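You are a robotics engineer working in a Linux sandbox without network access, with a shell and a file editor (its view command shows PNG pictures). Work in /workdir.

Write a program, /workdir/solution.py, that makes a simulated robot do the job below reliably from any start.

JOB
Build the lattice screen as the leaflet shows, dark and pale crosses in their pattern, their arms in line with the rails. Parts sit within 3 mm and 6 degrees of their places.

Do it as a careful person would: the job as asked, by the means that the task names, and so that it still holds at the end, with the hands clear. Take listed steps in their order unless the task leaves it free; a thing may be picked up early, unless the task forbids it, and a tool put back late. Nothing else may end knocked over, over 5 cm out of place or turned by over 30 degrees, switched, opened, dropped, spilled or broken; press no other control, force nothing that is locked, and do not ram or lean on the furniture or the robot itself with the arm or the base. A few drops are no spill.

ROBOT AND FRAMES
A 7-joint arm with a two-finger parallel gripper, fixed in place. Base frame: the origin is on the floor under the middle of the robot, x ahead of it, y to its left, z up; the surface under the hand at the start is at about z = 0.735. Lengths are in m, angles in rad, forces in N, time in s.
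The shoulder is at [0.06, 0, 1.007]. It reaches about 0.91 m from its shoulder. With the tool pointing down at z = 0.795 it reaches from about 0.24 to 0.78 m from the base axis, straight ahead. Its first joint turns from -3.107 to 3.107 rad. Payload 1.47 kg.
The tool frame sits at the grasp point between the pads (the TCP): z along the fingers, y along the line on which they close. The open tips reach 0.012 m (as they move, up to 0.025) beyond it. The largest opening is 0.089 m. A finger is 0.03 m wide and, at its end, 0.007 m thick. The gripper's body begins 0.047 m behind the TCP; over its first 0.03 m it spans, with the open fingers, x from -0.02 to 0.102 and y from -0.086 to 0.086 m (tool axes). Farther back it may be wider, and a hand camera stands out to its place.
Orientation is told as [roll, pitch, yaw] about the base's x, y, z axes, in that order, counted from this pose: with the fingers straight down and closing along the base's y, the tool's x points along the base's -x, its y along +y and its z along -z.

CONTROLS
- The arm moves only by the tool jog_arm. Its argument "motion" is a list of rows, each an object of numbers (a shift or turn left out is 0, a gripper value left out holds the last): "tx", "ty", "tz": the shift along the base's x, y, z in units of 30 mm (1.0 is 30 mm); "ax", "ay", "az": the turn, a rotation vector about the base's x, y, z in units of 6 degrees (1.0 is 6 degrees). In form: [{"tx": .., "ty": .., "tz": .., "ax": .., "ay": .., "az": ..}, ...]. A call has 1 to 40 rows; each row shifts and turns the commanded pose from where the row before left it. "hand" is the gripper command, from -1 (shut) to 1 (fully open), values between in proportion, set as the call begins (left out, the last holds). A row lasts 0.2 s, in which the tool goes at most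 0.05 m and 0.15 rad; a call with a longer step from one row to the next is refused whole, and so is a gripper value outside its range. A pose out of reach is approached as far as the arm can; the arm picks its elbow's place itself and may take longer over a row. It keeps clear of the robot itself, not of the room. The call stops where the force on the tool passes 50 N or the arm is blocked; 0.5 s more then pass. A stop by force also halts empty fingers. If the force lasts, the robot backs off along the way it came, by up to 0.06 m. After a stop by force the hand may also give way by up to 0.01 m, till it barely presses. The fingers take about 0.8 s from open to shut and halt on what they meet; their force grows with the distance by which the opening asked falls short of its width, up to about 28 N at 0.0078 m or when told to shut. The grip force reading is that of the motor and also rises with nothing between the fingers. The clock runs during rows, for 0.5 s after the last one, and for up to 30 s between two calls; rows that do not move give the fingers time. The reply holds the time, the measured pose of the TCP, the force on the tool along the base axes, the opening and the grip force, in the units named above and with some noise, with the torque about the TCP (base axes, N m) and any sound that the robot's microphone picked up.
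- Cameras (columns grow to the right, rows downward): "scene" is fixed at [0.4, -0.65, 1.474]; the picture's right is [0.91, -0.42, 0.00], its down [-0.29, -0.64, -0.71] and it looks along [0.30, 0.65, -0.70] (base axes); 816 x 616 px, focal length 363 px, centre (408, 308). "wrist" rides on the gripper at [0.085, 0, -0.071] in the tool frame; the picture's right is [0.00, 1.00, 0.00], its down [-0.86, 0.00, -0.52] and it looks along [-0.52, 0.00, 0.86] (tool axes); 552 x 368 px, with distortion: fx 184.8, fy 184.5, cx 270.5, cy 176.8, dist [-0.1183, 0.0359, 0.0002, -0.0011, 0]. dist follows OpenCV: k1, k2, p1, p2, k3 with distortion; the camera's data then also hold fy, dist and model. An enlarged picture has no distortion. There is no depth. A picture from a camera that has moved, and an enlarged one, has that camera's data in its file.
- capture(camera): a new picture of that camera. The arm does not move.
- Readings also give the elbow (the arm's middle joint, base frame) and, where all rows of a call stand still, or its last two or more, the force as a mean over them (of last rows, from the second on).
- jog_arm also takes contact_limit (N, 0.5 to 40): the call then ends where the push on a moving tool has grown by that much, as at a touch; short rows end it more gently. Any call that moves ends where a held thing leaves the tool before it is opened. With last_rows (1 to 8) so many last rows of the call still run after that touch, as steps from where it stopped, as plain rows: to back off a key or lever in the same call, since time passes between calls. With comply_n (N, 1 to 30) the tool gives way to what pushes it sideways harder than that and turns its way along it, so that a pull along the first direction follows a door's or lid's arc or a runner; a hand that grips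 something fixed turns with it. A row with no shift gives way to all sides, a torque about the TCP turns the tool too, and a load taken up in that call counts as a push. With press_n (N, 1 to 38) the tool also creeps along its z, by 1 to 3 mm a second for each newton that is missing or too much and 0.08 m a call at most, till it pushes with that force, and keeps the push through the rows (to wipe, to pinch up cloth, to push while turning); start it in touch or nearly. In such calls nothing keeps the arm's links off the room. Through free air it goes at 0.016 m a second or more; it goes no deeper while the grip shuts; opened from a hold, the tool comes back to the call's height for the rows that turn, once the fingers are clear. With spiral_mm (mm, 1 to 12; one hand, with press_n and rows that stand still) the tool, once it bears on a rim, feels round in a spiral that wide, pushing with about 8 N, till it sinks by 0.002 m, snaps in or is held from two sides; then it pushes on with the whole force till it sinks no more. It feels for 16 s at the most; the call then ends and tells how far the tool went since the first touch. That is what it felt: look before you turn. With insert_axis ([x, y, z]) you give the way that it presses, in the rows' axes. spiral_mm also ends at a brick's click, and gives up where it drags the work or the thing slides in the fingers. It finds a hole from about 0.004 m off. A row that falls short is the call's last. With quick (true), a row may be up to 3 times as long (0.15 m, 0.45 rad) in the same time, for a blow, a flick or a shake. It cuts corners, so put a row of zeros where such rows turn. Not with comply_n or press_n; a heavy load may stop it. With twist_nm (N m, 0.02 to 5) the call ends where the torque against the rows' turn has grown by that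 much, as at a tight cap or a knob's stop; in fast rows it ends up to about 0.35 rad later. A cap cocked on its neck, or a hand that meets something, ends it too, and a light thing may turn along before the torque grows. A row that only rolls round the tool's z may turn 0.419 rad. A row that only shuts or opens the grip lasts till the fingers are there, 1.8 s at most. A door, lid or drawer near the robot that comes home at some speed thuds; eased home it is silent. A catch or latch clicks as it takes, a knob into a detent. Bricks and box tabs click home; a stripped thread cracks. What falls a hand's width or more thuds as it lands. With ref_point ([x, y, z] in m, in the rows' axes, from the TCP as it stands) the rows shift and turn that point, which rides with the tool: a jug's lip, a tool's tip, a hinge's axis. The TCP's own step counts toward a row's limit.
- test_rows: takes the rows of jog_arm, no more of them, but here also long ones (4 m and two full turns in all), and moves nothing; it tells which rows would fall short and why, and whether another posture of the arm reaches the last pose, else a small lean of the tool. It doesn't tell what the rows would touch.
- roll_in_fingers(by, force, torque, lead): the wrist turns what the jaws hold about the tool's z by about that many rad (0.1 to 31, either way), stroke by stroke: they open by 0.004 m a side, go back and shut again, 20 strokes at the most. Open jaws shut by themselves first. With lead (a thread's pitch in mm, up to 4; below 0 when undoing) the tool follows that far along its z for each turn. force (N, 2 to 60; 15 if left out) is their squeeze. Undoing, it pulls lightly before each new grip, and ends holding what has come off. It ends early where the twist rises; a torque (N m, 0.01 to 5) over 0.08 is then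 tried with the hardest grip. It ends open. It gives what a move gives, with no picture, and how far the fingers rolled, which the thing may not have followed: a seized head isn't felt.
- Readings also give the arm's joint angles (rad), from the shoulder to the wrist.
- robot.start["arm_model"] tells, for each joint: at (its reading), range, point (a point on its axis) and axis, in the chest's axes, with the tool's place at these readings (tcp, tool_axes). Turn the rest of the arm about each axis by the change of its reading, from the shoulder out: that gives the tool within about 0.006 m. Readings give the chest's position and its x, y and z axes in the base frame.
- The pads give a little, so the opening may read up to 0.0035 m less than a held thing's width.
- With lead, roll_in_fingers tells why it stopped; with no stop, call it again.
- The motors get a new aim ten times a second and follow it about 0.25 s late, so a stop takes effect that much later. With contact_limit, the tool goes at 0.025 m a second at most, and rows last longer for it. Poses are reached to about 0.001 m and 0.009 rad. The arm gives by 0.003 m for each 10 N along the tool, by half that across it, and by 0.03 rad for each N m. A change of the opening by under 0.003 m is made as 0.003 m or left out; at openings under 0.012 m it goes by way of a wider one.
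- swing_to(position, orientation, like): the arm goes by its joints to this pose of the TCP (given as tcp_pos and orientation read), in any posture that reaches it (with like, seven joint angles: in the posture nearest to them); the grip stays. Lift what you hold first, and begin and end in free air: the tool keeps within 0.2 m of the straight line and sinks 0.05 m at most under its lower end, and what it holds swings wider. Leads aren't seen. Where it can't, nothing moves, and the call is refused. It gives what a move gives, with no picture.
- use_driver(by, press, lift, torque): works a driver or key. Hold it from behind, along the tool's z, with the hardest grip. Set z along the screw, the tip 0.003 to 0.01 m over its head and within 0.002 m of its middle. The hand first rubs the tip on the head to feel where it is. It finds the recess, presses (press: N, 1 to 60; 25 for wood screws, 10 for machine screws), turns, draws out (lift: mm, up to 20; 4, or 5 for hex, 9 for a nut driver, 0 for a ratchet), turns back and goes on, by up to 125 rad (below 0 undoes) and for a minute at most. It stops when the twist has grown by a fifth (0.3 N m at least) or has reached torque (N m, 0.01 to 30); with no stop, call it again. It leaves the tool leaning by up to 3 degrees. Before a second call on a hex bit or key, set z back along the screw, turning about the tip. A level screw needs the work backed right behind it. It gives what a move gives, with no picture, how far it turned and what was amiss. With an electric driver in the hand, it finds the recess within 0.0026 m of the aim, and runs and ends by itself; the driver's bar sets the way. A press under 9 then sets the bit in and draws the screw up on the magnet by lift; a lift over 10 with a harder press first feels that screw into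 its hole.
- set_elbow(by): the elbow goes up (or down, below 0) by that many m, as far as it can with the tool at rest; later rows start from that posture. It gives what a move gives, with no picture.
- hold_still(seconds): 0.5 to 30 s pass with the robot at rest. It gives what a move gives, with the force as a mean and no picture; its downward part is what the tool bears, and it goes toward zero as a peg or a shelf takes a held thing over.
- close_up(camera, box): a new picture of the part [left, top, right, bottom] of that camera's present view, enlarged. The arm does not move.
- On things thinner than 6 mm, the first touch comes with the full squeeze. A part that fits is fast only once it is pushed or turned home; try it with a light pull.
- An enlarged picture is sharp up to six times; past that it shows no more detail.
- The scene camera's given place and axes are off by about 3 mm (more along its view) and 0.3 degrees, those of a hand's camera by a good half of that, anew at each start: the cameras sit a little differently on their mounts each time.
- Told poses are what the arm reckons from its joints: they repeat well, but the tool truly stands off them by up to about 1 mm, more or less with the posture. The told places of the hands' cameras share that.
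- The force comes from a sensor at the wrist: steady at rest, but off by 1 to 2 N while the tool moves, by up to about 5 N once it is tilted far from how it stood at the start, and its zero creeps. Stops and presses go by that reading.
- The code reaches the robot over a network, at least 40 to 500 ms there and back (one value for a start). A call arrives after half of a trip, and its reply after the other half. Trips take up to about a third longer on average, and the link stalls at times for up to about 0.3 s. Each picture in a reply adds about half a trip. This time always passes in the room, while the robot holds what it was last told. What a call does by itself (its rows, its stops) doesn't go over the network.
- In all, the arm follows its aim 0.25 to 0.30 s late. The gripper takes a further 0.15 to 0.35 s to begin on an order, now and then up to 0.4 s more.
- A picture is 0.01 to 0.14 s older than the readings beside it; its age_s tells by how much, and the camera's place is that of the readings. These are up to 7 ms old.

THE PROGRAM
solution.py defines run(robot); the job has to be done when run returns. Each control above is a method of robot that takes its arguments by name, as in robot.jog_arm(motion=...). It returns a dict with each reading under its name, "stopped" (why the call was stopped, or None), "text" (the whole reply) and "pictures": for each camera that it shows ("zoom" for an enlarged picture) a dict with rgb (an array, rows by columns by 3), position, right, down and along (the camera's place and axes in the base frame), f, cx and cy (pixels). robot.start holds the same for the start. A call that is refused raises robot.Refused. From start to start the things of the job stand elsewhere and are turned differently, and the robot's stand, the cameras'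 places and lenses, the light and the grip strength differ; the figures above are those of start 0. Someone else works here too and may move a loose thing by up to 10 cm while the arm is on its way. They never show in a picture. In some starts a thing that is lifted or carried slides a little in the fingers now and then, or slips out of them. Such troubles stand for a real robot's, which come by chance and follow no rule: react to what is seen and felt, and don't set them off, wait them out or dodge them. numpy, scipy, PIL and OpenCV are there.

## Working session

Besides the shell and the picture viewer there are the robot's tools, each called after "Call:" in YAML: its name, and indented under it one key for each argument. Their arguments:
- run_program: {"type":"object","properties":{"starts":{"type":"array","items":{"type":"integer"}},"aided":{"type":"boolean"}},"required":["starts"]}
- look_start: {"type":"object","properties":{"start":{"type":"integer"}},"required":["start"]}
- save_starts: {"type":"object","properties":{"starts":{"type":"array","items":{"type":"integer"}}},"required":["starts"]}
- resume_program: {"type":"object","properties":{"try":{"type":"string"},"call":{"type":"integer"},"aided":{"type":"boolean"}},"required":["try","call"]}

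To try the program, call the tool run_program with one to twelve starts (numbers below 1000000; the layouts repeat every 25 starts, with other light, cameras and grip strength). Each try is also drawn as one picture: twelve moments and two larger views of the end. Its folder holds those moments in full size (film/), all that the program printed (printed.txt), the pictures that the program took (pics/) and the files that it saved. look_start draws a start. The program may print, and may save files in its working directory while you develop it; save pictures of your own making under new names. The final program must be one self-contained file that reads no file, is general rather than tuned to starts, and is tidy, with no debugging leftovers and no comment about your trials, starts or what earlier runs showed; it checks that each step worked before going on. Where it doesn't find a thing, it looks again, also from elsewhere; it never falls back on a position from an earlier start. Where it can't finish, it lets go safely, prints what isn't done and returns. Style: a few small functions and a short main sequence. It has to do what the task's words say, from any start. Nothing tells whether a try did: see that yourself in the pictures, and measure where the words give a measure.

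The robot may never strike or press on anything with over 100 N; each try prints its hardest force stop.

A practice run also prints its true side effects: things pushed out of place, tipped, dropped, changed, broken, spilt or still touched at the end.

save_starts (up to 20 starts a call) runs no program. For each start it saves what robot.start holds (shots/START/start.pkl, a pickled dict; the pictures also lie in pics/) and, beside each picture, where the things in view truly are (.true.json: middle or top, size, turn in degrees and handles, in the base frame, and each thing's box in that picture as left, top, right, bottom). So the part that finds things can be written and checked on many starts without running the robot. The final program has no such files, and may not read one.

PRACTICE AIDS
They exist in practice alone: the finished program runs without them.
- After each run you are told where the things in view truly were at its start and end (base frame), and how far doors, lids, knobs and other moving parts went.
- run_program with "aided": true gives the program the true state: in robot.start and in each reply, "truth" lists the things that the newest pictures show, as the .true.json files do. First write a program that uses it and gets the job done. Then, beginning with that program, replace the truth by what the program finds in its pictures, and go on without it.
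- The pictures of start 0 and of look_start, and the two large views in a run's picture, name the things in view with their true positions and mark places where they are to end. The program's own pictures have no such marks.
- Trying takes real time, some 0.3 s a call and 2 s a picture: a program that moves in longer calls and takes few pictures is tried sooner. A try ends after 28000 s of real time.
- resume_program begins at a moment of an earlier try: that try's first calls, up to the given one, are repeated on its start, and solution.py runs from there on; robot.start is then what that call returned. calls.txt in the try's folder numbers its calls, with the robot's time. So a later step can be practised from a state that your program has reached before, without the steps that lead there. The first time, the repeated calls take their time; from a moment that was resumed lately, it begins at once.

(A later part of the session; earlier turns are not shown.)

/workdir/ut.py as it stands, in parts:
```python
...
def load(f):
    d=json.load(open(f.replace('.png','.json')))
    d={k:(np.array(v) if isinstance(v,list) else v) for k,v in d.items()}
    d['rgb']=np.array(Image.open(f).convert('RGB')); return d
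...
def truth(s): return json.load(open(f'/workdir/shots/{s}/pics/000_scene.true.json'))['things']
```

View /workdir/m.png

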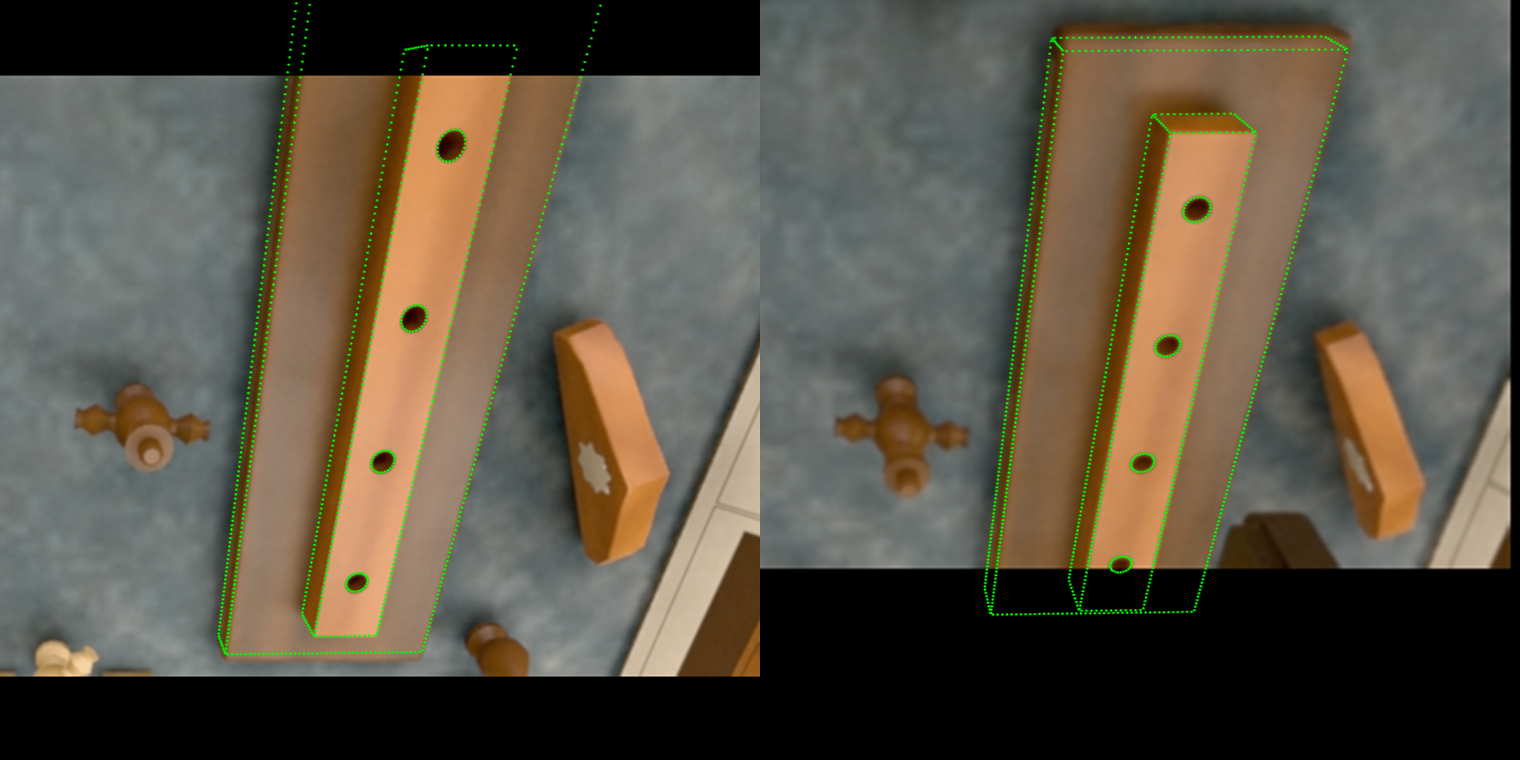

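```bash
cd /workdir; ls; cat build.sh; cat src/a_geometry.py
```

```text
build.sh
lib0.py
lib1.py
m.png
m2.png
mont.py
pics
runs
shots
show_true.py
sol_dev.py
solution.py
src
start0
ut.py
#!/bin/bash
cd /workdir; cat src/[a-z]_*.py > sol_dev.py
"""Builds the lattice screen of the leaflet from the loose parts on the table.

Parts are found by matching their outlines in pictures of the hand camera. Poses
are 4x4 matrices in the robot's base frame; lengths are in metres.
"""
import itertools
from dataclasses import dataclass

import cv2
import numpy as np
from scipy import ndimage
from scipy.spatial.transform import Rotation

MM = 0.001
DEG = np.pi / 180
X, Y, Z = np.eye(3)


# ---------------------------------------------------------------- poses

def unit(v):
    return v / (np.linalg.norm(v, axis=-1, keepdims=True) + 1e-12)


def pose(place=(0, 0, 0), turn=(0, 0, 0)):
    """Poses from places and rotation vectors; takes arrays of them as well."""
    place, turn = np.broadcast_arrays(np.asarray(place, float), np.asarray(turn, float))
    result = np.zeros(place.shape[:-1] + (4, 4))
    matrices = Rotation.from_rotvec(turn.reshape(-1, 3).copy()).as_matrix()
    result[..., :3, :3] = matrices.reshape(place.shape[:-1] + (3, 3))
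    result[..., :3, 3] = place
    result[..., 3, 3] = 1
    return result


def frame(place, x, y, z):
    result = np.eye(4)
    result[:3] = np.column_stack([x, y, z, place])
    return result


def inverse(t):
    return np.linalg.inv(t)


def apply(t, points):
    return np.asarray(points) @ t[:3, :3].T + t[:3, 3]


def nudged(t, shift=(0, 0, 0), turn=(0, 0, 0)):
    """The pose shifted, and turned about its own origin, along the outer axes."""
    result = pose(shift, turn) @ np.where(np.arange(4) < 3, t, np.eye(4))
    result[..., :3, 3] += t[..., :3, 3]
    return result


def difference(a, b):
    """Shift and rotation vector that take pose a to pose b."""
    return b[:3, 3] - a[:3, 3], Rotation.from_matrix(b[:3, :3] @ a[:3, :3].T).as_rotvec()


def grid(*axes):
    return np.stack(np.meshgrid(*axes, indexing="ij"), -1).reshape(-1, len(axes))


# ---------------------------------------------------------------- shapes

def line_samples(a, b, face1, face2, sharp, step):
    """Rows of point, tangent, the normals of both faces, and whether it is a crease."""
    count = max(1, round(np.linalg.norm(b - a) / step))
    along = (np.arange(count) + 0.5)[:, None] / count
    rest = np.tile(np.r_[unit(b - a), face1, face2, sharp], (count, 1))
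    return np.hstack([a + along * (b - a), rest])


class Lathe:
    """A turned body; its profile lists (height, radius) in mm from bottom to top."""

    def __init__(self, profile, place=np.eye(4), facets=36):
        self.place = place
        self.height, self.radius = np.array(profile, float).T * MM
        z = np.r_[self.height[0], self.height, self.height[-1]]
        r = np.r_[0, self.radius, 0]
        slopes = unit(np.c_[np.diff(z), -np.diff(r)])
        half = np.pi / facets
        rows = []
        for angle in np.arange(facets) * 2 * half:
            before, out, middle, after = (np.array([np.cos(a), np.sin(a), 0]) for a in
                                          (angle - half, angle, angle + half, angle + 2 * half))
            for i in range(1, len(z) - 1):
                below, above = (s[0] * middle + s[1] * Z for s in slopes[i - 1:i + 1])
                rows.append(line_samples(r[i] * out + z[i] * Z, r[i] * after + z[i] * Z,
                                         below, above, below @ above < 0.8, 2 * MM))
                if i < len(z) - 2 and slopes[i, 0] > 0.1:
                    rows.append(line_samples(r[i] * out + z[i] * Z, r[i + 1] * out + z[i + 1] * Z,
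                                             slopes[i, 0] * before + slopes[i, 1] * Z, above, 0, MM))
        self.edges = np.vstack(rows)

    def contains(self, p):
        radius = np.interp(p[..., 2], self.height, self.radius, left=0, right=0)
        return np.hypot(p[..., 0], p[..., 1]) < radius - 0.25 * MM


class Slab:
    """A board with a flat bottom; its top lists (x, height) in mm, and may have holes."""

    def __init__(self, top, bottom, thickness, holes=(), bore=8.5, place=np.eye(4)):
        self.place = place
        self.x, self.top = np.array(top, float).T * MM
        self.bottom, self.half = bottom * MM, thickness * MM / 2
        corners = np.c_[np.r_[self.x[0], self.x, self.x[-1]], np.zeros(len(self.x) + 2),
                        np.r_[self.bottom, self.top, self.bottom]]
        following = np.roll(corners, -1, axis=0)
        normals = np.cross(unit(following - corners), Y)
        rows = []
        for i, (a, b) in enumerate(zip(corners, following)):
            rows.append(line_samples(a - self.half * Y, a + self.half * Y, normals[i - 1], normals[i],
                                     normals[i - 1] @ normals[i] < 0.8, 2 * MM))
            for side in (-Y, Y):
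                rows.append(line_samples(a + self.half * side, b + self.half * side,
                                         normals[i], side, 1, 2 * MM))
        angles = np.linspace(0, 2 * np.pi, 25)
        rim = np.c_[np.cos(angles), np.sin(angles), 0 * angles] * bore * MM / 2
        for x, (z, face) in itertools.product(holes, ((self.top[0], Z), (self.bottom, -Z))):
            ring = rim + (x * MM, 0, z)
            rows += [line_samples(a, b, face, -face, 1, MM) for a, b in zip(ring, ring[1:])]
            for row in rows[-24:]:
                row[:, 9:12] = 0
        self.edges = np.vstack(rows)

    def contains(self, p):
        top = np.interp(p[..., 0], self.x, self.top, left=-1, right=-1)
        skin = 0.25 * MM
        return ((abs(p[..., 1]) < self.half - skin) & (abs(p[..., 0]) < self.x[-1] - skin)
                & (p[..., 2] > self.bottom + skin) & (p[..., 2] < top - skin))


class Shape:
    """A rigid part made of lathes and slabs, with the edges that a camera can see of it."""

    SIGHTS = unit(np.random.default_rng(0).normal(size=(700, 3)))

    def __init__(self, *bodies):
        self.bodies = [(body, inverse(body.place)) for body in bodies]
        rows = []
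        for body in bodies:
            edges = body.edges.copy()
            edges[:, :12] = (edges[:, :12].reshape(-1, 4, 3) @ body.place[:3, :3].T).reshape(-1, 12)
            edges[:, :3] += body.place[:3, 3]
            rows.append(edges)
        edges = np.vstack(rows)
        self.edges = edges[~self.contains(edges[:, :3])]
        self.size = np.linalg.norm(self.edges[:, :3], axis=1).max()
        self.sketches = np.full((len(self.SIGHTS), 72, 6), np.nan, np.float32)

    def contains(self, points):
        return np.any([body.contains(apply(back, points)) for body, back in self.bodies], axis=0)

    def outline(self, eye, creases=True):
        """Points and tangents of the edges in sight of the eye, in the part's frame."""
        sight = unit(eye - self.edges[:, :3])
        first, second = (np.einsum("ij,ij->i", self.edges[:, k:k + 3], sight) > 0.01 for k in (6, 9))
        shown = (first != second) | (first & second & (self.edges[:, 12] > 0) & creases)
        edges, sight = self.edges[shown], sight[shown]
        steps = np.r_[1:12:1.0, 12:40:2.0, 40:80:4.0] * MM
        hidden = self.contains(edges[:, None, :3] + sight[:, None] * steps[:, None]).any(axis=1)
        return edges[~hidden, :6]

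    def sketch(self, sights):
        """A few outline samples for each direction of sight, worked out when first needed."""
        nearest = np.argmax(sights @ self.SIGHTS.T, axis=1)
        for i in np.unique(nearest[np.isnan(self.sketches[nearest, 0, 0])]):
            edges = self.outline(self.SIGHTS[i] * 0.3, creases=False)
            self.sketches[i] = edges[np.random.default_rng(i).permutation(len(edges))[
                np.arange(72) % len(edges)]]
        return self.sketches[nearest]


def bar(length, width, height, holes=(), bore=8.5, lift=0):
    top = [(-length / 2, height / 2 + lift), (length / 2, height / 2 + lift)]
    return Slab(top, lift - height / 2, width, holes, bore)


def mirrored(half):
    return [(-a, b) for a, b in reversed(half) if a] + list(half)


def peg(foot):
    return [(foot, 2.4), (foot + 2, 3.75), (foot + 8, 3.75)]


HOLES = (-75, -25, 25, 75)
SPINDLE = [(0, 10), (3, 9.7), (7.5, 7.8), (11, 4.2), (15.5, 6.7), (20, 4.3), (23, 8), (26, 8),
           (26.001, 3.75), (32, 3.75), (34, 2.4)]
ARMS = [(9, 3.8), (12, 2.9), (17, 5.6), (21.5, 2.9), (24, 3.9)]
GABLE = [(0, 24), (13, 16.5), (29, 10), (42, 3), (50, -6)]
BUD = [(-13.999, 9), (-11.5, 9), (-7.5, 4.5), (-2, 8.5), (4, 10), (10, 8), (22, 1.5)]
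SHAPES = {
    "cross": Shape(Lathe(mirrored(SPINDLE)), Lathe(mirrored(ARMS), pose(turn=90 * DEG * Y))),
    "finial": Shape(Lathe(peg(-22) + BUD)),
    "crest": Shape(Slab(mirrored(GABLE), -16, 14),
                   *(Lathe(peg(-24), pose((x * MM, 0, 0))) for x in HOLES[1:3])),
    "rail": Shape(bar(200, 26, 18, HOLES)),
    "foot": Shape(bar(250, 90, 16, lift=-9), bar(200, 26, 18, HOLES, lift=8)),
}
```

```bash
cd /workdir; cat src/b_vision.py; cat ut.py; cat lib1.py; cat /tmp/t.py
```

```text
# ---------------------------------------------------------------- pictures

class View:
    """An undistorted picture of the hand camera with its edge strengths."""

    mount = np.eye(4)       # how the camera truly sits, against its told place

    def __init__(self, picture):
        self.told = frame(picture["position"], picture["right"], picture["down"], picture["along"])
        self.told[:3, :3] = Rotation.from_matrix(self.told[:3, :3]).as_matrix()
        self.f, self.centre = picture["f"], np.array([picture["cx"], picture["cy"]]) - 0.5
        self.rgb = cv2.GaussianBlur(picture["rgb"].astype(np.float32), (0, 0), 0.8)
        self.extent = np.array(self.rgb.shape[1::-1]) - 1
        level = cv2.GaussianBlur(self.rgb.mean(axis=2), (0, 0), 4)[..., None] + 25
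        gx, gy = (cv2.Sobel(self.rgb, cv2.CV_32F, *d) / (8 * level) for d in ((1, 0), (0, 1)))
        self.tensor = np.dstack([(gx * gx - gy * gy).sum(2), 2 * (gx * gy).sum(2),
                                 (gx * gx + gy * gy).sum(2)])
        self.faint = max(0.02 ** 2, 6 * np.quantile(self.tensor[..., 2], 0.3))
        self.fields = {}

    @property
    def camera(self):
        return self.told @ View.mount

    def pixels(self, local):
        return self.centre + self.f * local[..., :2] / np.maximum(local[..., 2:], 1e-3)

    def project(self, points):
        return self.pixels(apply(inverse(self.camera), points))

    def within(self, pixels, margin=2):
        return ((pixels >= margin) & (pixels <= self.extent - margin)).all(axis=-1)

    def scale(self, point):
        """Pixels to a metre at that point."""
        return self.f / max(apply(inverse(self.camera), point)[2], 0.02)

    def field(self, blur):
        """Doubled edge directions, of unit length at clear edges, spread over blur pixels."""
        blur = 1.3 ** round(np.log(max(blur, 0.6)) / np.log(1.3))
        if blur not in self.fields:
            directions = self.tensor[..., :2] / (self.tensor[..., 2:] + self.faint)
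            self.fields[blur] = cv2.GaussianBlur(directions, (0, 0), blur) * np.hypot(1, blur / 1.6)
        return self.fields[blur]


def sample(image, pixels):
    """The image's values at these pixels, zero outside it."""
    flat = pixels.reshape(-1, 2).astype(np.float32)
    padded = np.pad(flat, ((0, -len(flat) % 1024), (0, 0))).reshape(-1, 1024, 2)
    values = cv2.remap(image, padded, None, cv2.INTER_LINEAR)
    return values.reshape(padded.size // 2, -1)[:len(flat)].reshape(pixels.shape[:-1] + (-1,))


def picture_normals(points, tangents):
    """Unit normals in the picture of edges that are given in the camera's frame."""
    along = tangents[..., :2] * points[..., 2:] - points[..., :2] * tangents[..., 2:]
    return unit(np.stack([-along[..., 1], along[..., 0]], -1))


def doubled(normals):
    x, y = normals[..., 0], normals[..., 1]
    return np.stack([x * x - y * y, 2 * x * y], -1)


def match_edges(view, shape, where, reach, hidden=None):
    """Seeks the picture's edge across each outline sample, up to reach metres off.

    Gives the samples in the camera's frame, how each pixel offset changes with its sample's
    place, the offsets found, and their clearness from 0 to 1.
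    """
    to_camera = inverse(view.camera) @ where
    edges = shape.outline(inverse(to_camera)[:3, 3])
    points, tangents = apply(to_camera, edges[:, :3]), edges[:, 3:] @ to_camera[:3, :3].T
    pixels = view.pixels(points)
    kept = view.within(pixels, 3) & (abs((unit(points) * tangents).sum(1)) < 0.97)
    if hidden:
        kept &= ~hidden(view, apply(view.camera, points))
    points, tangents, pixels = points[kept], tangents[kept], pixels[kept]
    if not len(points):
        return points, points, np.zeros(0), np.zeros(0)
    normals = picture_normals(points, tangents)
    span = max(reach * view.scale(where[:3, 3]), 2.5)
    steps = np.arange(-np.ceil(span), np.ceil(span) + 0.1, 0.5)
    found = sample(view.tensor, pixels[:, None] + normals[:, None] * steps[:, None])
    aligned = (found[..., :2] * doubled(normals)[:, None]).sum(-1)
    strength = np.maximum(aligned - 0.6 * found[..., 2], 0) / 0.4
    peak = (strength[:, 1:-1] >= strength[:, :-2]) & (strength[:, 1:-1] > strength[:, 2:])
    clear = strength[:, 1:-1] / (strength[:, 1:-1] + view.faint) * peak
    best = np.argmax(clear * strength[:, 1:-1] ** 0.1 * np.exp(-(steps[1:-1] / span) ** 2), axis=1)
    rows = np.arange(len(points))
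    left, middle, right = (np.sqrt(strength[rows, best + k]) for k in range(3))
    between = np.clip((left - right) / (left - 2 * middle + right - 1e-9) / 2, -0.5, 0.5)
    slopes = np.c_[normals, -(normals * points[:, :2]).sum(1) / points[:, 2]] * view.f / points[:, 2:]
    return points, slopes, steps[best + 1] + between / 2, clear[rows, best]


def edge_equations(view, shape, where, reach, hidden=None):
    """Weighted equations in a nudge of the part (six unknowns) and of the camera (six more)."""
    points, slopes, offsets, clear = match_edges(view, shape, where, reach, hidden)
    scale = view.scale(where[:3, 3])
    outer = slopes @ view.camera[:3, :3].T
    arms = apply(view.camera, points) - where[:3, 3]
    rows = np.hstack([outer, np.cross(arms, outer), -slopes, -np.cross(points, slopes)])
    weights = np.sqrt(clear) / (1 + (offsets / max(reach * scale / 2.5, 0.9)) ** 2) / 3
    agree = clear * np.exp(-(offsets / max(0.4 * MM * scale, 1.0)) ** 2)
    return rows * weights[:, None], offsets * weights, agree


def fit(shape, where, views, reaches=(3, 3, 2, 2, 1.2, 1.2, 0.7, 0.7), trust=None, hidden=None):
    """Refines a pose on the pictures. Gives it and the share of its outline that they bear out.

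    trust is a 6x6 matrix that weighs shift and turn away from the given pose.
    """
    start, agree = where, np.zeros(0)
    trust = np.diag([1 / 0.02] * 3 + [1 / 0.5] * 3) if trust is None else trust
    for reach in reaches:
        sets = [edge_equations(view, shape, where, reach * MM, hidden) for view in views]
        rows, offsets, agree = (np.concatenate(column) for column in zip(*sets))
        step = np.linalg.lstsq(np.vstack([rows[:, :6], trust]),
                               np.r_[offsets, trust @ np.concatenate(difference(where, start))],
                               rcond=None)[0]
        where = nudged(where, step[:3], step[3:])
    return where, agree.sum() / max(len(agree), 60)


def calibrate(sightings):
    """Fits the camera's mount together with the poses of (shape, pose, views) sightings."""
    poses = [where for _, where, _ in sightings]
    doubt = np.array([2 * MM] * 3 + [0.25 * DEG] * 3)
    for reach in (4, 4, 3, 2, 1.5, 1, 0.7, 0.7):
        size = 6 * len(poses) + 6
        normal, right = np.eye(size), np.zeros(size)
        for i, (shape, _, views) in enumerate(sightings):
            at = np.r_[6 * i:6 * i + 6, size - 6:size]
            for view in views:
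                rows, offsets, _ = edge_equations(view, shape, poses[i], reach * MM)
                normal[np.ix_(at, at)] += rows.T @ rows / 10
                right[at] += rows.T @ offsets / 10
        normal[-6:, -6:] += np.diag(doubt ** -2.0)
        right[-6:] -= np.concatenate(difference(np.eye(4), View.mount)) / doubt ** 2
        steps = np.linalg.solve(normal, right).reshape(-1, 2, 3)
        poses = [nudged(where, *step) for where, step in zip(poses, steps)]
        View.mount = View.mount @ pose(*steps[-1])
    return poses


def rate(shape, poses, views, blur):
    """How well each of many poses lays the outline on the pictures' edges."""
    total, count = np.zeros(len(poses)), np.zeros(len(poses))
    for view in views:
        local = (inverse(view.camera) @ poses).astype(np.float32)
        turns, places = local[:, :3, :3], local[:, None, :3, 3]
        sketch = shape.sketch(unit(-(places @ turns)[:, 0]))
        points = sketch[..., :3] @ turns.transpose(0, 2, 1) + places
        normals = picture_normals(points, sketch[..., 3:] @ turns.transpose(0, 2, 1))
        pixels = view.pixels(points)
        field = view.field(blur * view.scale(poses[0, :3, 3]))
        total += (sample(field, pixels) * doubled(normals)).sum((1, 2))
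        count += view.within(pixels).sum(1)
    return total / np.maximum(count, 100)
import json,numpy as np,cv2,glob
from PIL import Image
def load(f):
    d=json.load(open(f.replace('.png','.json')))
    d={k:(np.array(v) if isinstance(v,list) else v) for k,v in d.items()}
    d['rgb']=np.array(Image.open(f).convert('RGB')); return d
def proj(c,P):
    v=np.asarray(P)-c['position']; z=v@c['along']; x=v@c['right']/z; y=v@c['down']/z
    if 'dist' in c:
        k=c['dist']; q=x*x+y*y; r=1+k[0]*q+k[1]*q*q
        x,y=x*r+2*k[2]*x*y+k[3]*(q+2*x*x), y*r+k[2]*(q+2*y*y)+2*k[3]*x*y
    return np.stack([c['cx']+c['f']*x,c['cy']+c.get('fy',c['f'])*y],-1)
def rect(c,O,ex,ey,w,h,res,grid=None):
    xs=np.arange(-w/2,w/2,res); ys=np.arange(h/2,-h/2,-res)
    P=np.array(O)+xs[None,:,None]*np.array(ex)+ys[:,None,None]*np.array(ey)
    uv=proj(c,P).astype(np.float32)
    im=cv2.remap(c['rgb'],uv[...,0],uv[...,1],cv2.INTER_CUBIC)
    if grid:
        o=im.copy()
        for k in range(-200,200):
            x=int(round((k*grid+w/2)/res)); y=int(round((h/2-k*grid)/res))
            col=(0,255,0) if k%5==0 else (255,255,255)
            cv2.line(o,(x,0),(x,9999),col,1); cv2.line(o,(0,y),(9999,y),col,1)
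            if k%5==0:
                cv2.putText(im,f'{k*grid*1000:.0f}',(x+2,12),0,0.45,(0,0,255),1); cv2.putText(im,f'{k*grid*1000:.0f}',(2,y-2),0,0.45,(0,0,255),1)
        im=cv2.addWeighted(im,0.8,o,0.2,0)
    return im
def save(im,f='/workdir/m.png'): Image.fromarray(im).save(f)
def ray(c,u,v): 
    return c['along']+c['right']*(u-c['cx'])/c['f']+c['down']*(v-c['cy'])/c['f']
def at(c,u,v,z):
    d=ray(c,u,v); return c['position']+d*(z-c['position'][2])/d[2]
U=np.array([1,-1,0])/2**.5; V=np.array([1,1,0])/2**.5
B={0:(0,.571),1:(0,.671),2:(0,.521),3:(-.1,.621),4:(-.05,.621),5:(0,.521),6:(.05,.671),7:(-.05,.621),8:(-.17,.571),9:(0,.621),10:(0,.571),11:(-.1,.571)}
def W(s,u,v,z): return U*(B[s][0]+u)+V*(B[s][1]+v)+np.array([0,0,z])
def overlay(S,view,items,half=None,mag=1,centre=None):
    im=np.clip(255*(view.rgb/255)**0.7,0,255).astype(np.uint8)
    o=np.zeros(2)
    if half:
        c=view.project(items[0][1][:3,3] if centre is None else centre); h=half*view.scale(items[0][1][:3,3]); 
        mag=mag/(2*h); o=c-h
        im=cv2.warpAffine(im,np.array([[mag,0,-o[0]*mag],[0,mag,-o[1]*mag]]),(int(round(2*h*mag)),)*2,flags=cv2.INTER_CUBIC)
    else: im=cv2.warpAffine(im,np.array([[mag,0,0],[0,mag,0.]]),(int(im.shape[1]*mag),int(im.shape[0]*mag)),flags=cv2.INTER_CUBIC)
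    for shape,T in items:
        e=shape.outline((S.inverse(T)@view.camera)[:3,3])
        for p in (view.project(S.apply(T,e[:,:3]))-o)*mag:
            if abs(p).max()<5000: cv2.circle(im,tuple(np.round(p*16).astype(int)),10,(0,255,0),-1,cv2.LINE_AA,4)
    return im
def tile(ims,c):
    h=max(i.shape[0] for i in ims); w=max(i.shape[1] for i in ims)
    out=np.zeros((h*((len(ims)+c-1)//c),w*c,3),np.uint8)
    for k,i in enumerate(ims): out[k//c*h:k//c*h+i.shape[0],k%c*w:k%c*w+i.shape[1]]=i
    return out
def truth(s): return json.load(open(f'/workdir/shots/{s}/pics/000_scene.true.json'))['things']
import numpy as np, time
from scipy.spatial.transform import Rotation as Rot
R0=np.diag([-1.,1,-1])
def pose(r):
    return np.array(r['tcp_pos']), Rot.from_euler('xyz',r['orientation']).as_matrix()@R0
class A:
    def __init__(s,robot): s.robot=robot; s.r=robot.start
    def go(s,p,yaw,pitch=0,roll=0,step=0.04,**kw):
        R=Rot.from_euler('xyz',np.radians([roll,pitch,yaw])).as_matrix()@R0
        p0,Rc=pose(s.r)
        d=np.array(p)-p0; w=Rot.from_matrix(R@Rc.T).as_rotvec()
        n=min(40,int(max(np.linalg.norm(d)/step,np.linalg.norm(w)/0.14))+1)
        row=dict(zip(['tx','ty','tz','ax','ay','az'],map(float,np.r_[d/n/0.03,w/n/np.radians(6)])))
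        s.r=r=s.robot.jog_arm(motion=[row]*n,**kw)
        s.say('go',np.round(p,4),yaw,pitch)
        return r
    def say(s,*a):
        r=s.r; print(file=open('log.txt','a'),*(*a,'|',r['clock'],r['tcp_pos'],r['orientation'],'F',r['force'],'T',r['torque'],'gap',r['finger_gap'],r['grip_force'],r['joint angles'],r['stopped'],{k:v for k,v in r.items() if k in('sound','heard')}))
    def hand(s,h,n=5):
        s.r=s.robot.jog_arm(motion=[{}]*n,hand=h); s.say('hand',h)
    def zoom(s,P,size):
        p,R=pose(s.r); C=p+R@[0.085,0,-0.071]; v=R.T@(np.array(P)-C)
        x,y,z=v[1],v@[-0.856,0,-0.517],v@[-0.517,0,0.856]
        x,y=x/z,y/z; q=x*x+y*y; k=1-0.1183*q+0.0359*q*q
        u,w=270.5+184.8*x*k,176.8+184.5*y*k; half=184.8*size/z
        return s.robot.close_up(camera='wrist',box=[float(a) for a in (max(0,u-half*1.5),max(0,w-half),min(552,u+half*1.5),min(368,w+half))])['pictures']['zoom']
    def szoom(s,P,size):
        c=s.robot.start['pictures']['scene']; v=np.array(P)-c['position']; z=v@c['along']
        u,w=c['cx']+c['f']*(v@c['right'])/z,c['cy']+c['f']*(v@c['down'])/z; half=c['f']*size/z
        return s.robot.close_up(camera='scene',box=[float(a) for a in (max(0,u-half*1.32),max(0,w-half),min(816,u+half*1.32),min(616,w+half))])['pictures']['zoom']
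    def cap(s): return s.robot.capture(camera='wrist')['pictures']['wrist']
import sol_dev as S
from ut import *
import itertools
def tip(gap): return np.sqrt(0.055**2-(gap/2-0.009)**2)-0.030
def boxes(gap):
    g,t=gap/2*1000,tip(gap)*1000
    f=[(-16,16,g,g+7,t-14,t),(-16,16,g,g+13,t-40,t-12),(-12,12,g,g+22,t-52,t-38),(-12,12,g,g+35,t-72,t-50),(-12,12,30,max(g+42,72),-100,-47)]
    f+=[(a,b,-d,-c,e,h) for a,b,c,d,e,h in f]
    f+=[(-24,24,-56,56,-90,-47),(-40,40,-52,52,-190,-85),(-62,-30,-25,25,-150,-85),(68,104,-16,16,-100,-60),(30,85,-7,7,-135,-80)]
    return np.array(f)/1000
R0=np.diag([-1.,1,-1]); ims=[]
for f,yaw,gap in (('002',-45,0.0888),('005',-45,0.0336),('007',-135,0.0888)):
    c=load(f'runs/004_start2/pics/{f}_zoom.png'); im=(255*(c['rgb']/255)**0.6).astype(np.uint8).copy()
    T=S.pose([0.3,0.35,0.9704],[0,0,np.radians(yaw)]); T[:3,:3]=T[:3,:3]@R0
    for b in boxes(gap):
        P=np.array(list(itertools.product(*b.reshape(3,2)))); uv=proj(c,S.apply(T,P))
        for i in range(8):
            for k in (1,2,4):
                if not i&k: cv2.line(im,tuple(uv[i].round().astype(int)),tuple(uv[i|k].round().astype(int)),(0,255,0),1)
    ims.append(im[:,120:680] if f!='005' else im[:,100:660])
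save(tile(ims,3))
```

```bash
cd /workdir; cp /tmp/t.py t_hand.py; python3 t_hand.py && echo ok
```

```text
ok
```

View /workdir/m.png

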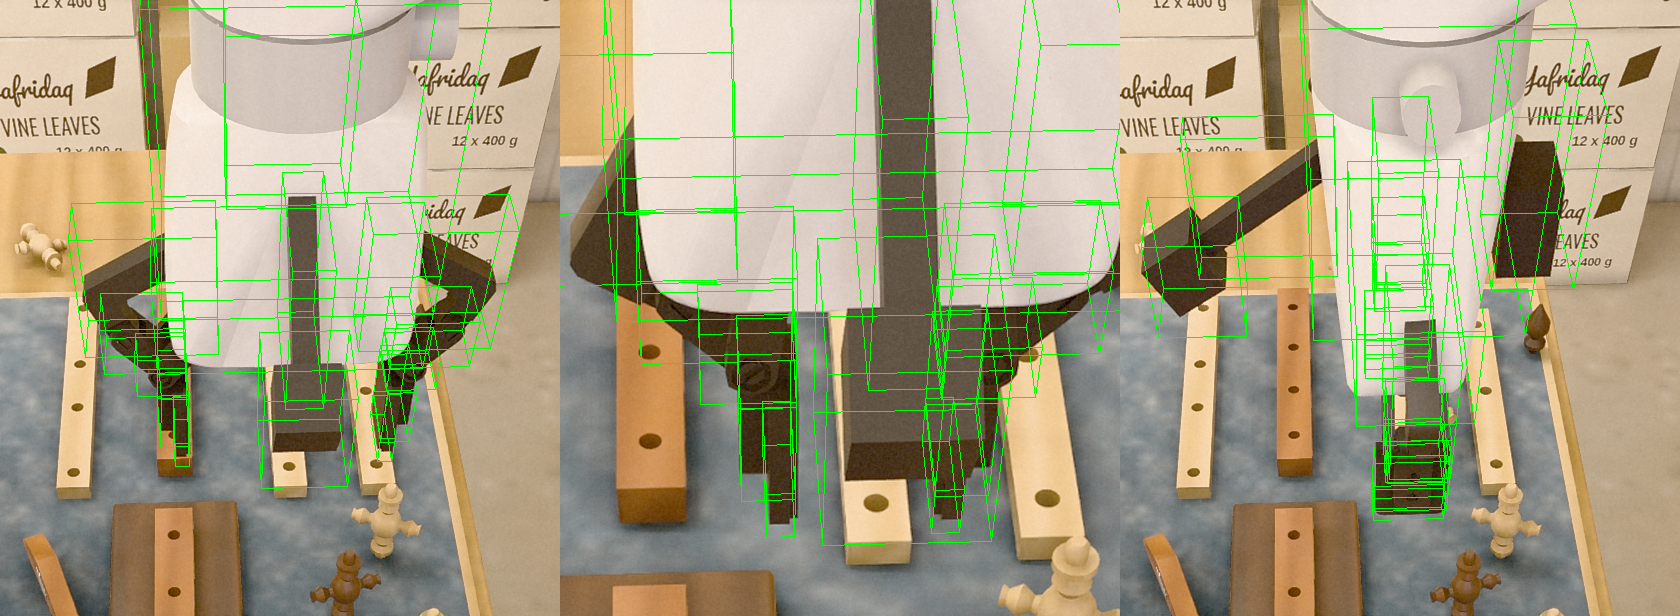

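View /workdir/start0/pics/000_scene.png

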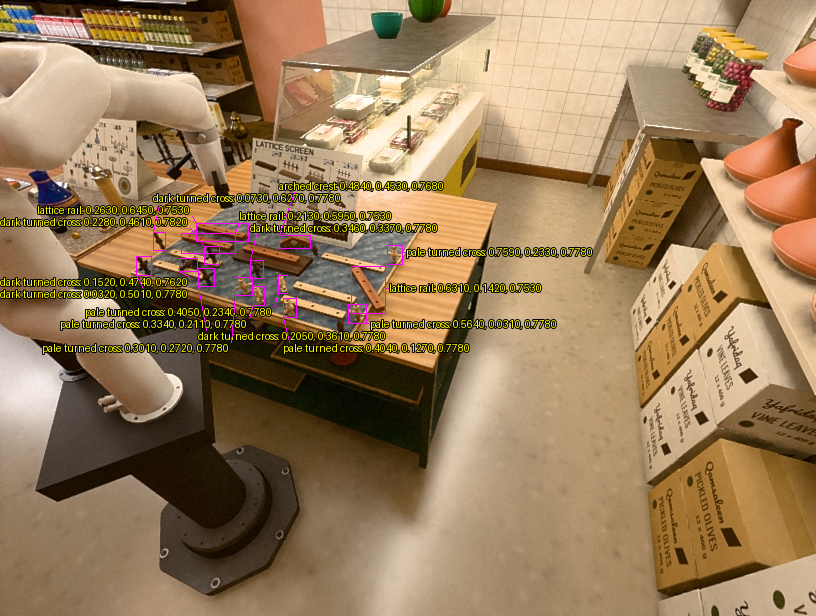

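```bash
cd /workdir; python3 - <<'E'
import pickle,json
d=pickle.load(open('shots/0/start.pkl','rb'))
print([k for k in d])
print(json.dumps(d['arm_model']))
print({k:v for k,v in d['pictures']['wrist'].items() if k!='rgb'})
import ut
for t in ut.truth(0)[:4]: print(t)
for t in ut.truth(0): print(t['name'],t.get('middle') or t.get('top'),t.get('turn'),t.get('size'))
E
```

```text
['stopped', 'text', 'clock', 'tcp_pos', 'orientation', 'force', 'torque', 'finger_gap', 'grip_force', 'joint angles', 'elbow', 'chest position', 'chest axes', 'pictures', 'arm_model']
{"at": [0.97599, 0.03578, 0.00367, 1.92562, -0.00052, 1.18037, -2.16176], "range": [[-3.05433, 3.05433], [-2.02458, 2.05949], [-3.05433, 3.05433], [-0.05236, 3.15905], [-3.05433, 3.05433], [-1.65806, 3.10669], [-3.05433, 3.05433]], "point": [[0.06, 0.0, 0.0], [0.06, 0.0, 0.0], [0.0659, 0.0087, 0.2928], [0.0951, 0.0522, 0.2909], [0.288, 0.3397, 0.2322], [0.288, 0.3397, 0.2322], [0.3304, 0.4028, 0.1352]], "axis": [[0.0, 0.0, 1.0], [-0.8282, 0.5604, 0.0], [0.02, 0.0296, 0.9994], [-0.8303, 0.5573, 0.0001], [0.5153, 0.7678, -0.3807], [-0.8304, 0.5572, -0.0003], [0.0002, -0.0002, -1.0]], "slides": [false, false, false, false, false, false, false], "tcp": [0.3304, 0.4028, -0.0146], "tool_axes": [[-1.0, 0.0, -0.0002], [0.0, 1.0, -0.0002], [0.0002, -0.0002, -1.0]]}
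{'position': array([0.2452, 0.4031, 1.064 ]), 'right': array([-8.e-04,  1.e+00,  3.e-04]), 'down': array([8.559e-01, 6.000e-04, 5.171e-01]), 'along': array([ 5.171e-01,  6.000e-04, -8.559e-01]), 'f': 184.8, 'cx': 270.5, 'cy': 176.8, 'fy': 184.5, 'dist': array([-0.1183,  0.0359,  0.0002, -0.0011,  0.    ]), 'model': 'radial', 'age_s': 0.03}
{'name': 'dark turned cross', 'centre': [0.152, 0.474, 0.762], 'size': [0.048, 0.02, 0.068], 'yaw': -49.0, 'tilt': 86, 'foot_top_z': [0.741, 0.783], 'box': [179, 258, 197, 271]}
{'name': 'pale turned cross', 'centre': [0.564, 0.031, 0.778], 'size': [0.048, 0.02, 0.068], 'yaw': 135.0, 'tilt': 0, 'foot_top_z': [0.744, 0.812], 'box': [348, 304, 366, 323]}
{'name': 'pale turned cross', 'centre': [0.405, 0.234, 0.778], 'size': [0.048, 0.02, 0.068], 'yaw': 94.0, 'tilt': 0, 'foot_top_z': [0.744, 0.812], 'box': [278, 275, 287, 293]}
{'name': 'dark turned cross', 'centre': [0.228, 0.461, 0.782], 'size': [0.048, 0.02, 0.068], 'yaw': -150.0, 'tilt': 0, 'foot_top_z': [0.748, 0.816], 'box': [204, 246, 219, 264]}
dark turned cross None None [0.048, 0.02, 0.068]
pale turned cross None None [0.048, 0.02, 0.068]
pale turned cross None None [0.048, 0.02, 0.068]
dark turned cross None None [0.048, 0.02, 0.068]
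lattice rail None None [0.2, 0.026, 0.018]
pale turned cross None None [0.048, 0.02, 0.068]
dark turned cross None None [0.048, 0.02, 0.068]
dark turned cross None None [0.048, 0.02, 0.068]
pale turned cross None None [0.048, 0.02, 0.068]
lattice rail None None [0.2, 0.026, 0.018]
dark turned cross None None [0.048, 0.02, 0.068]
pale turned cross None None [0.048, 0.02, 0.068]
pale turned cross None None [0.048, 0.02, 0.068]
dark turned cross None None [0.048, 0.02, 0.068]
lattice rail None None [0.2, 0.026, 0.018]
arched crest None None [0.1, 0.014, 0.048]
```

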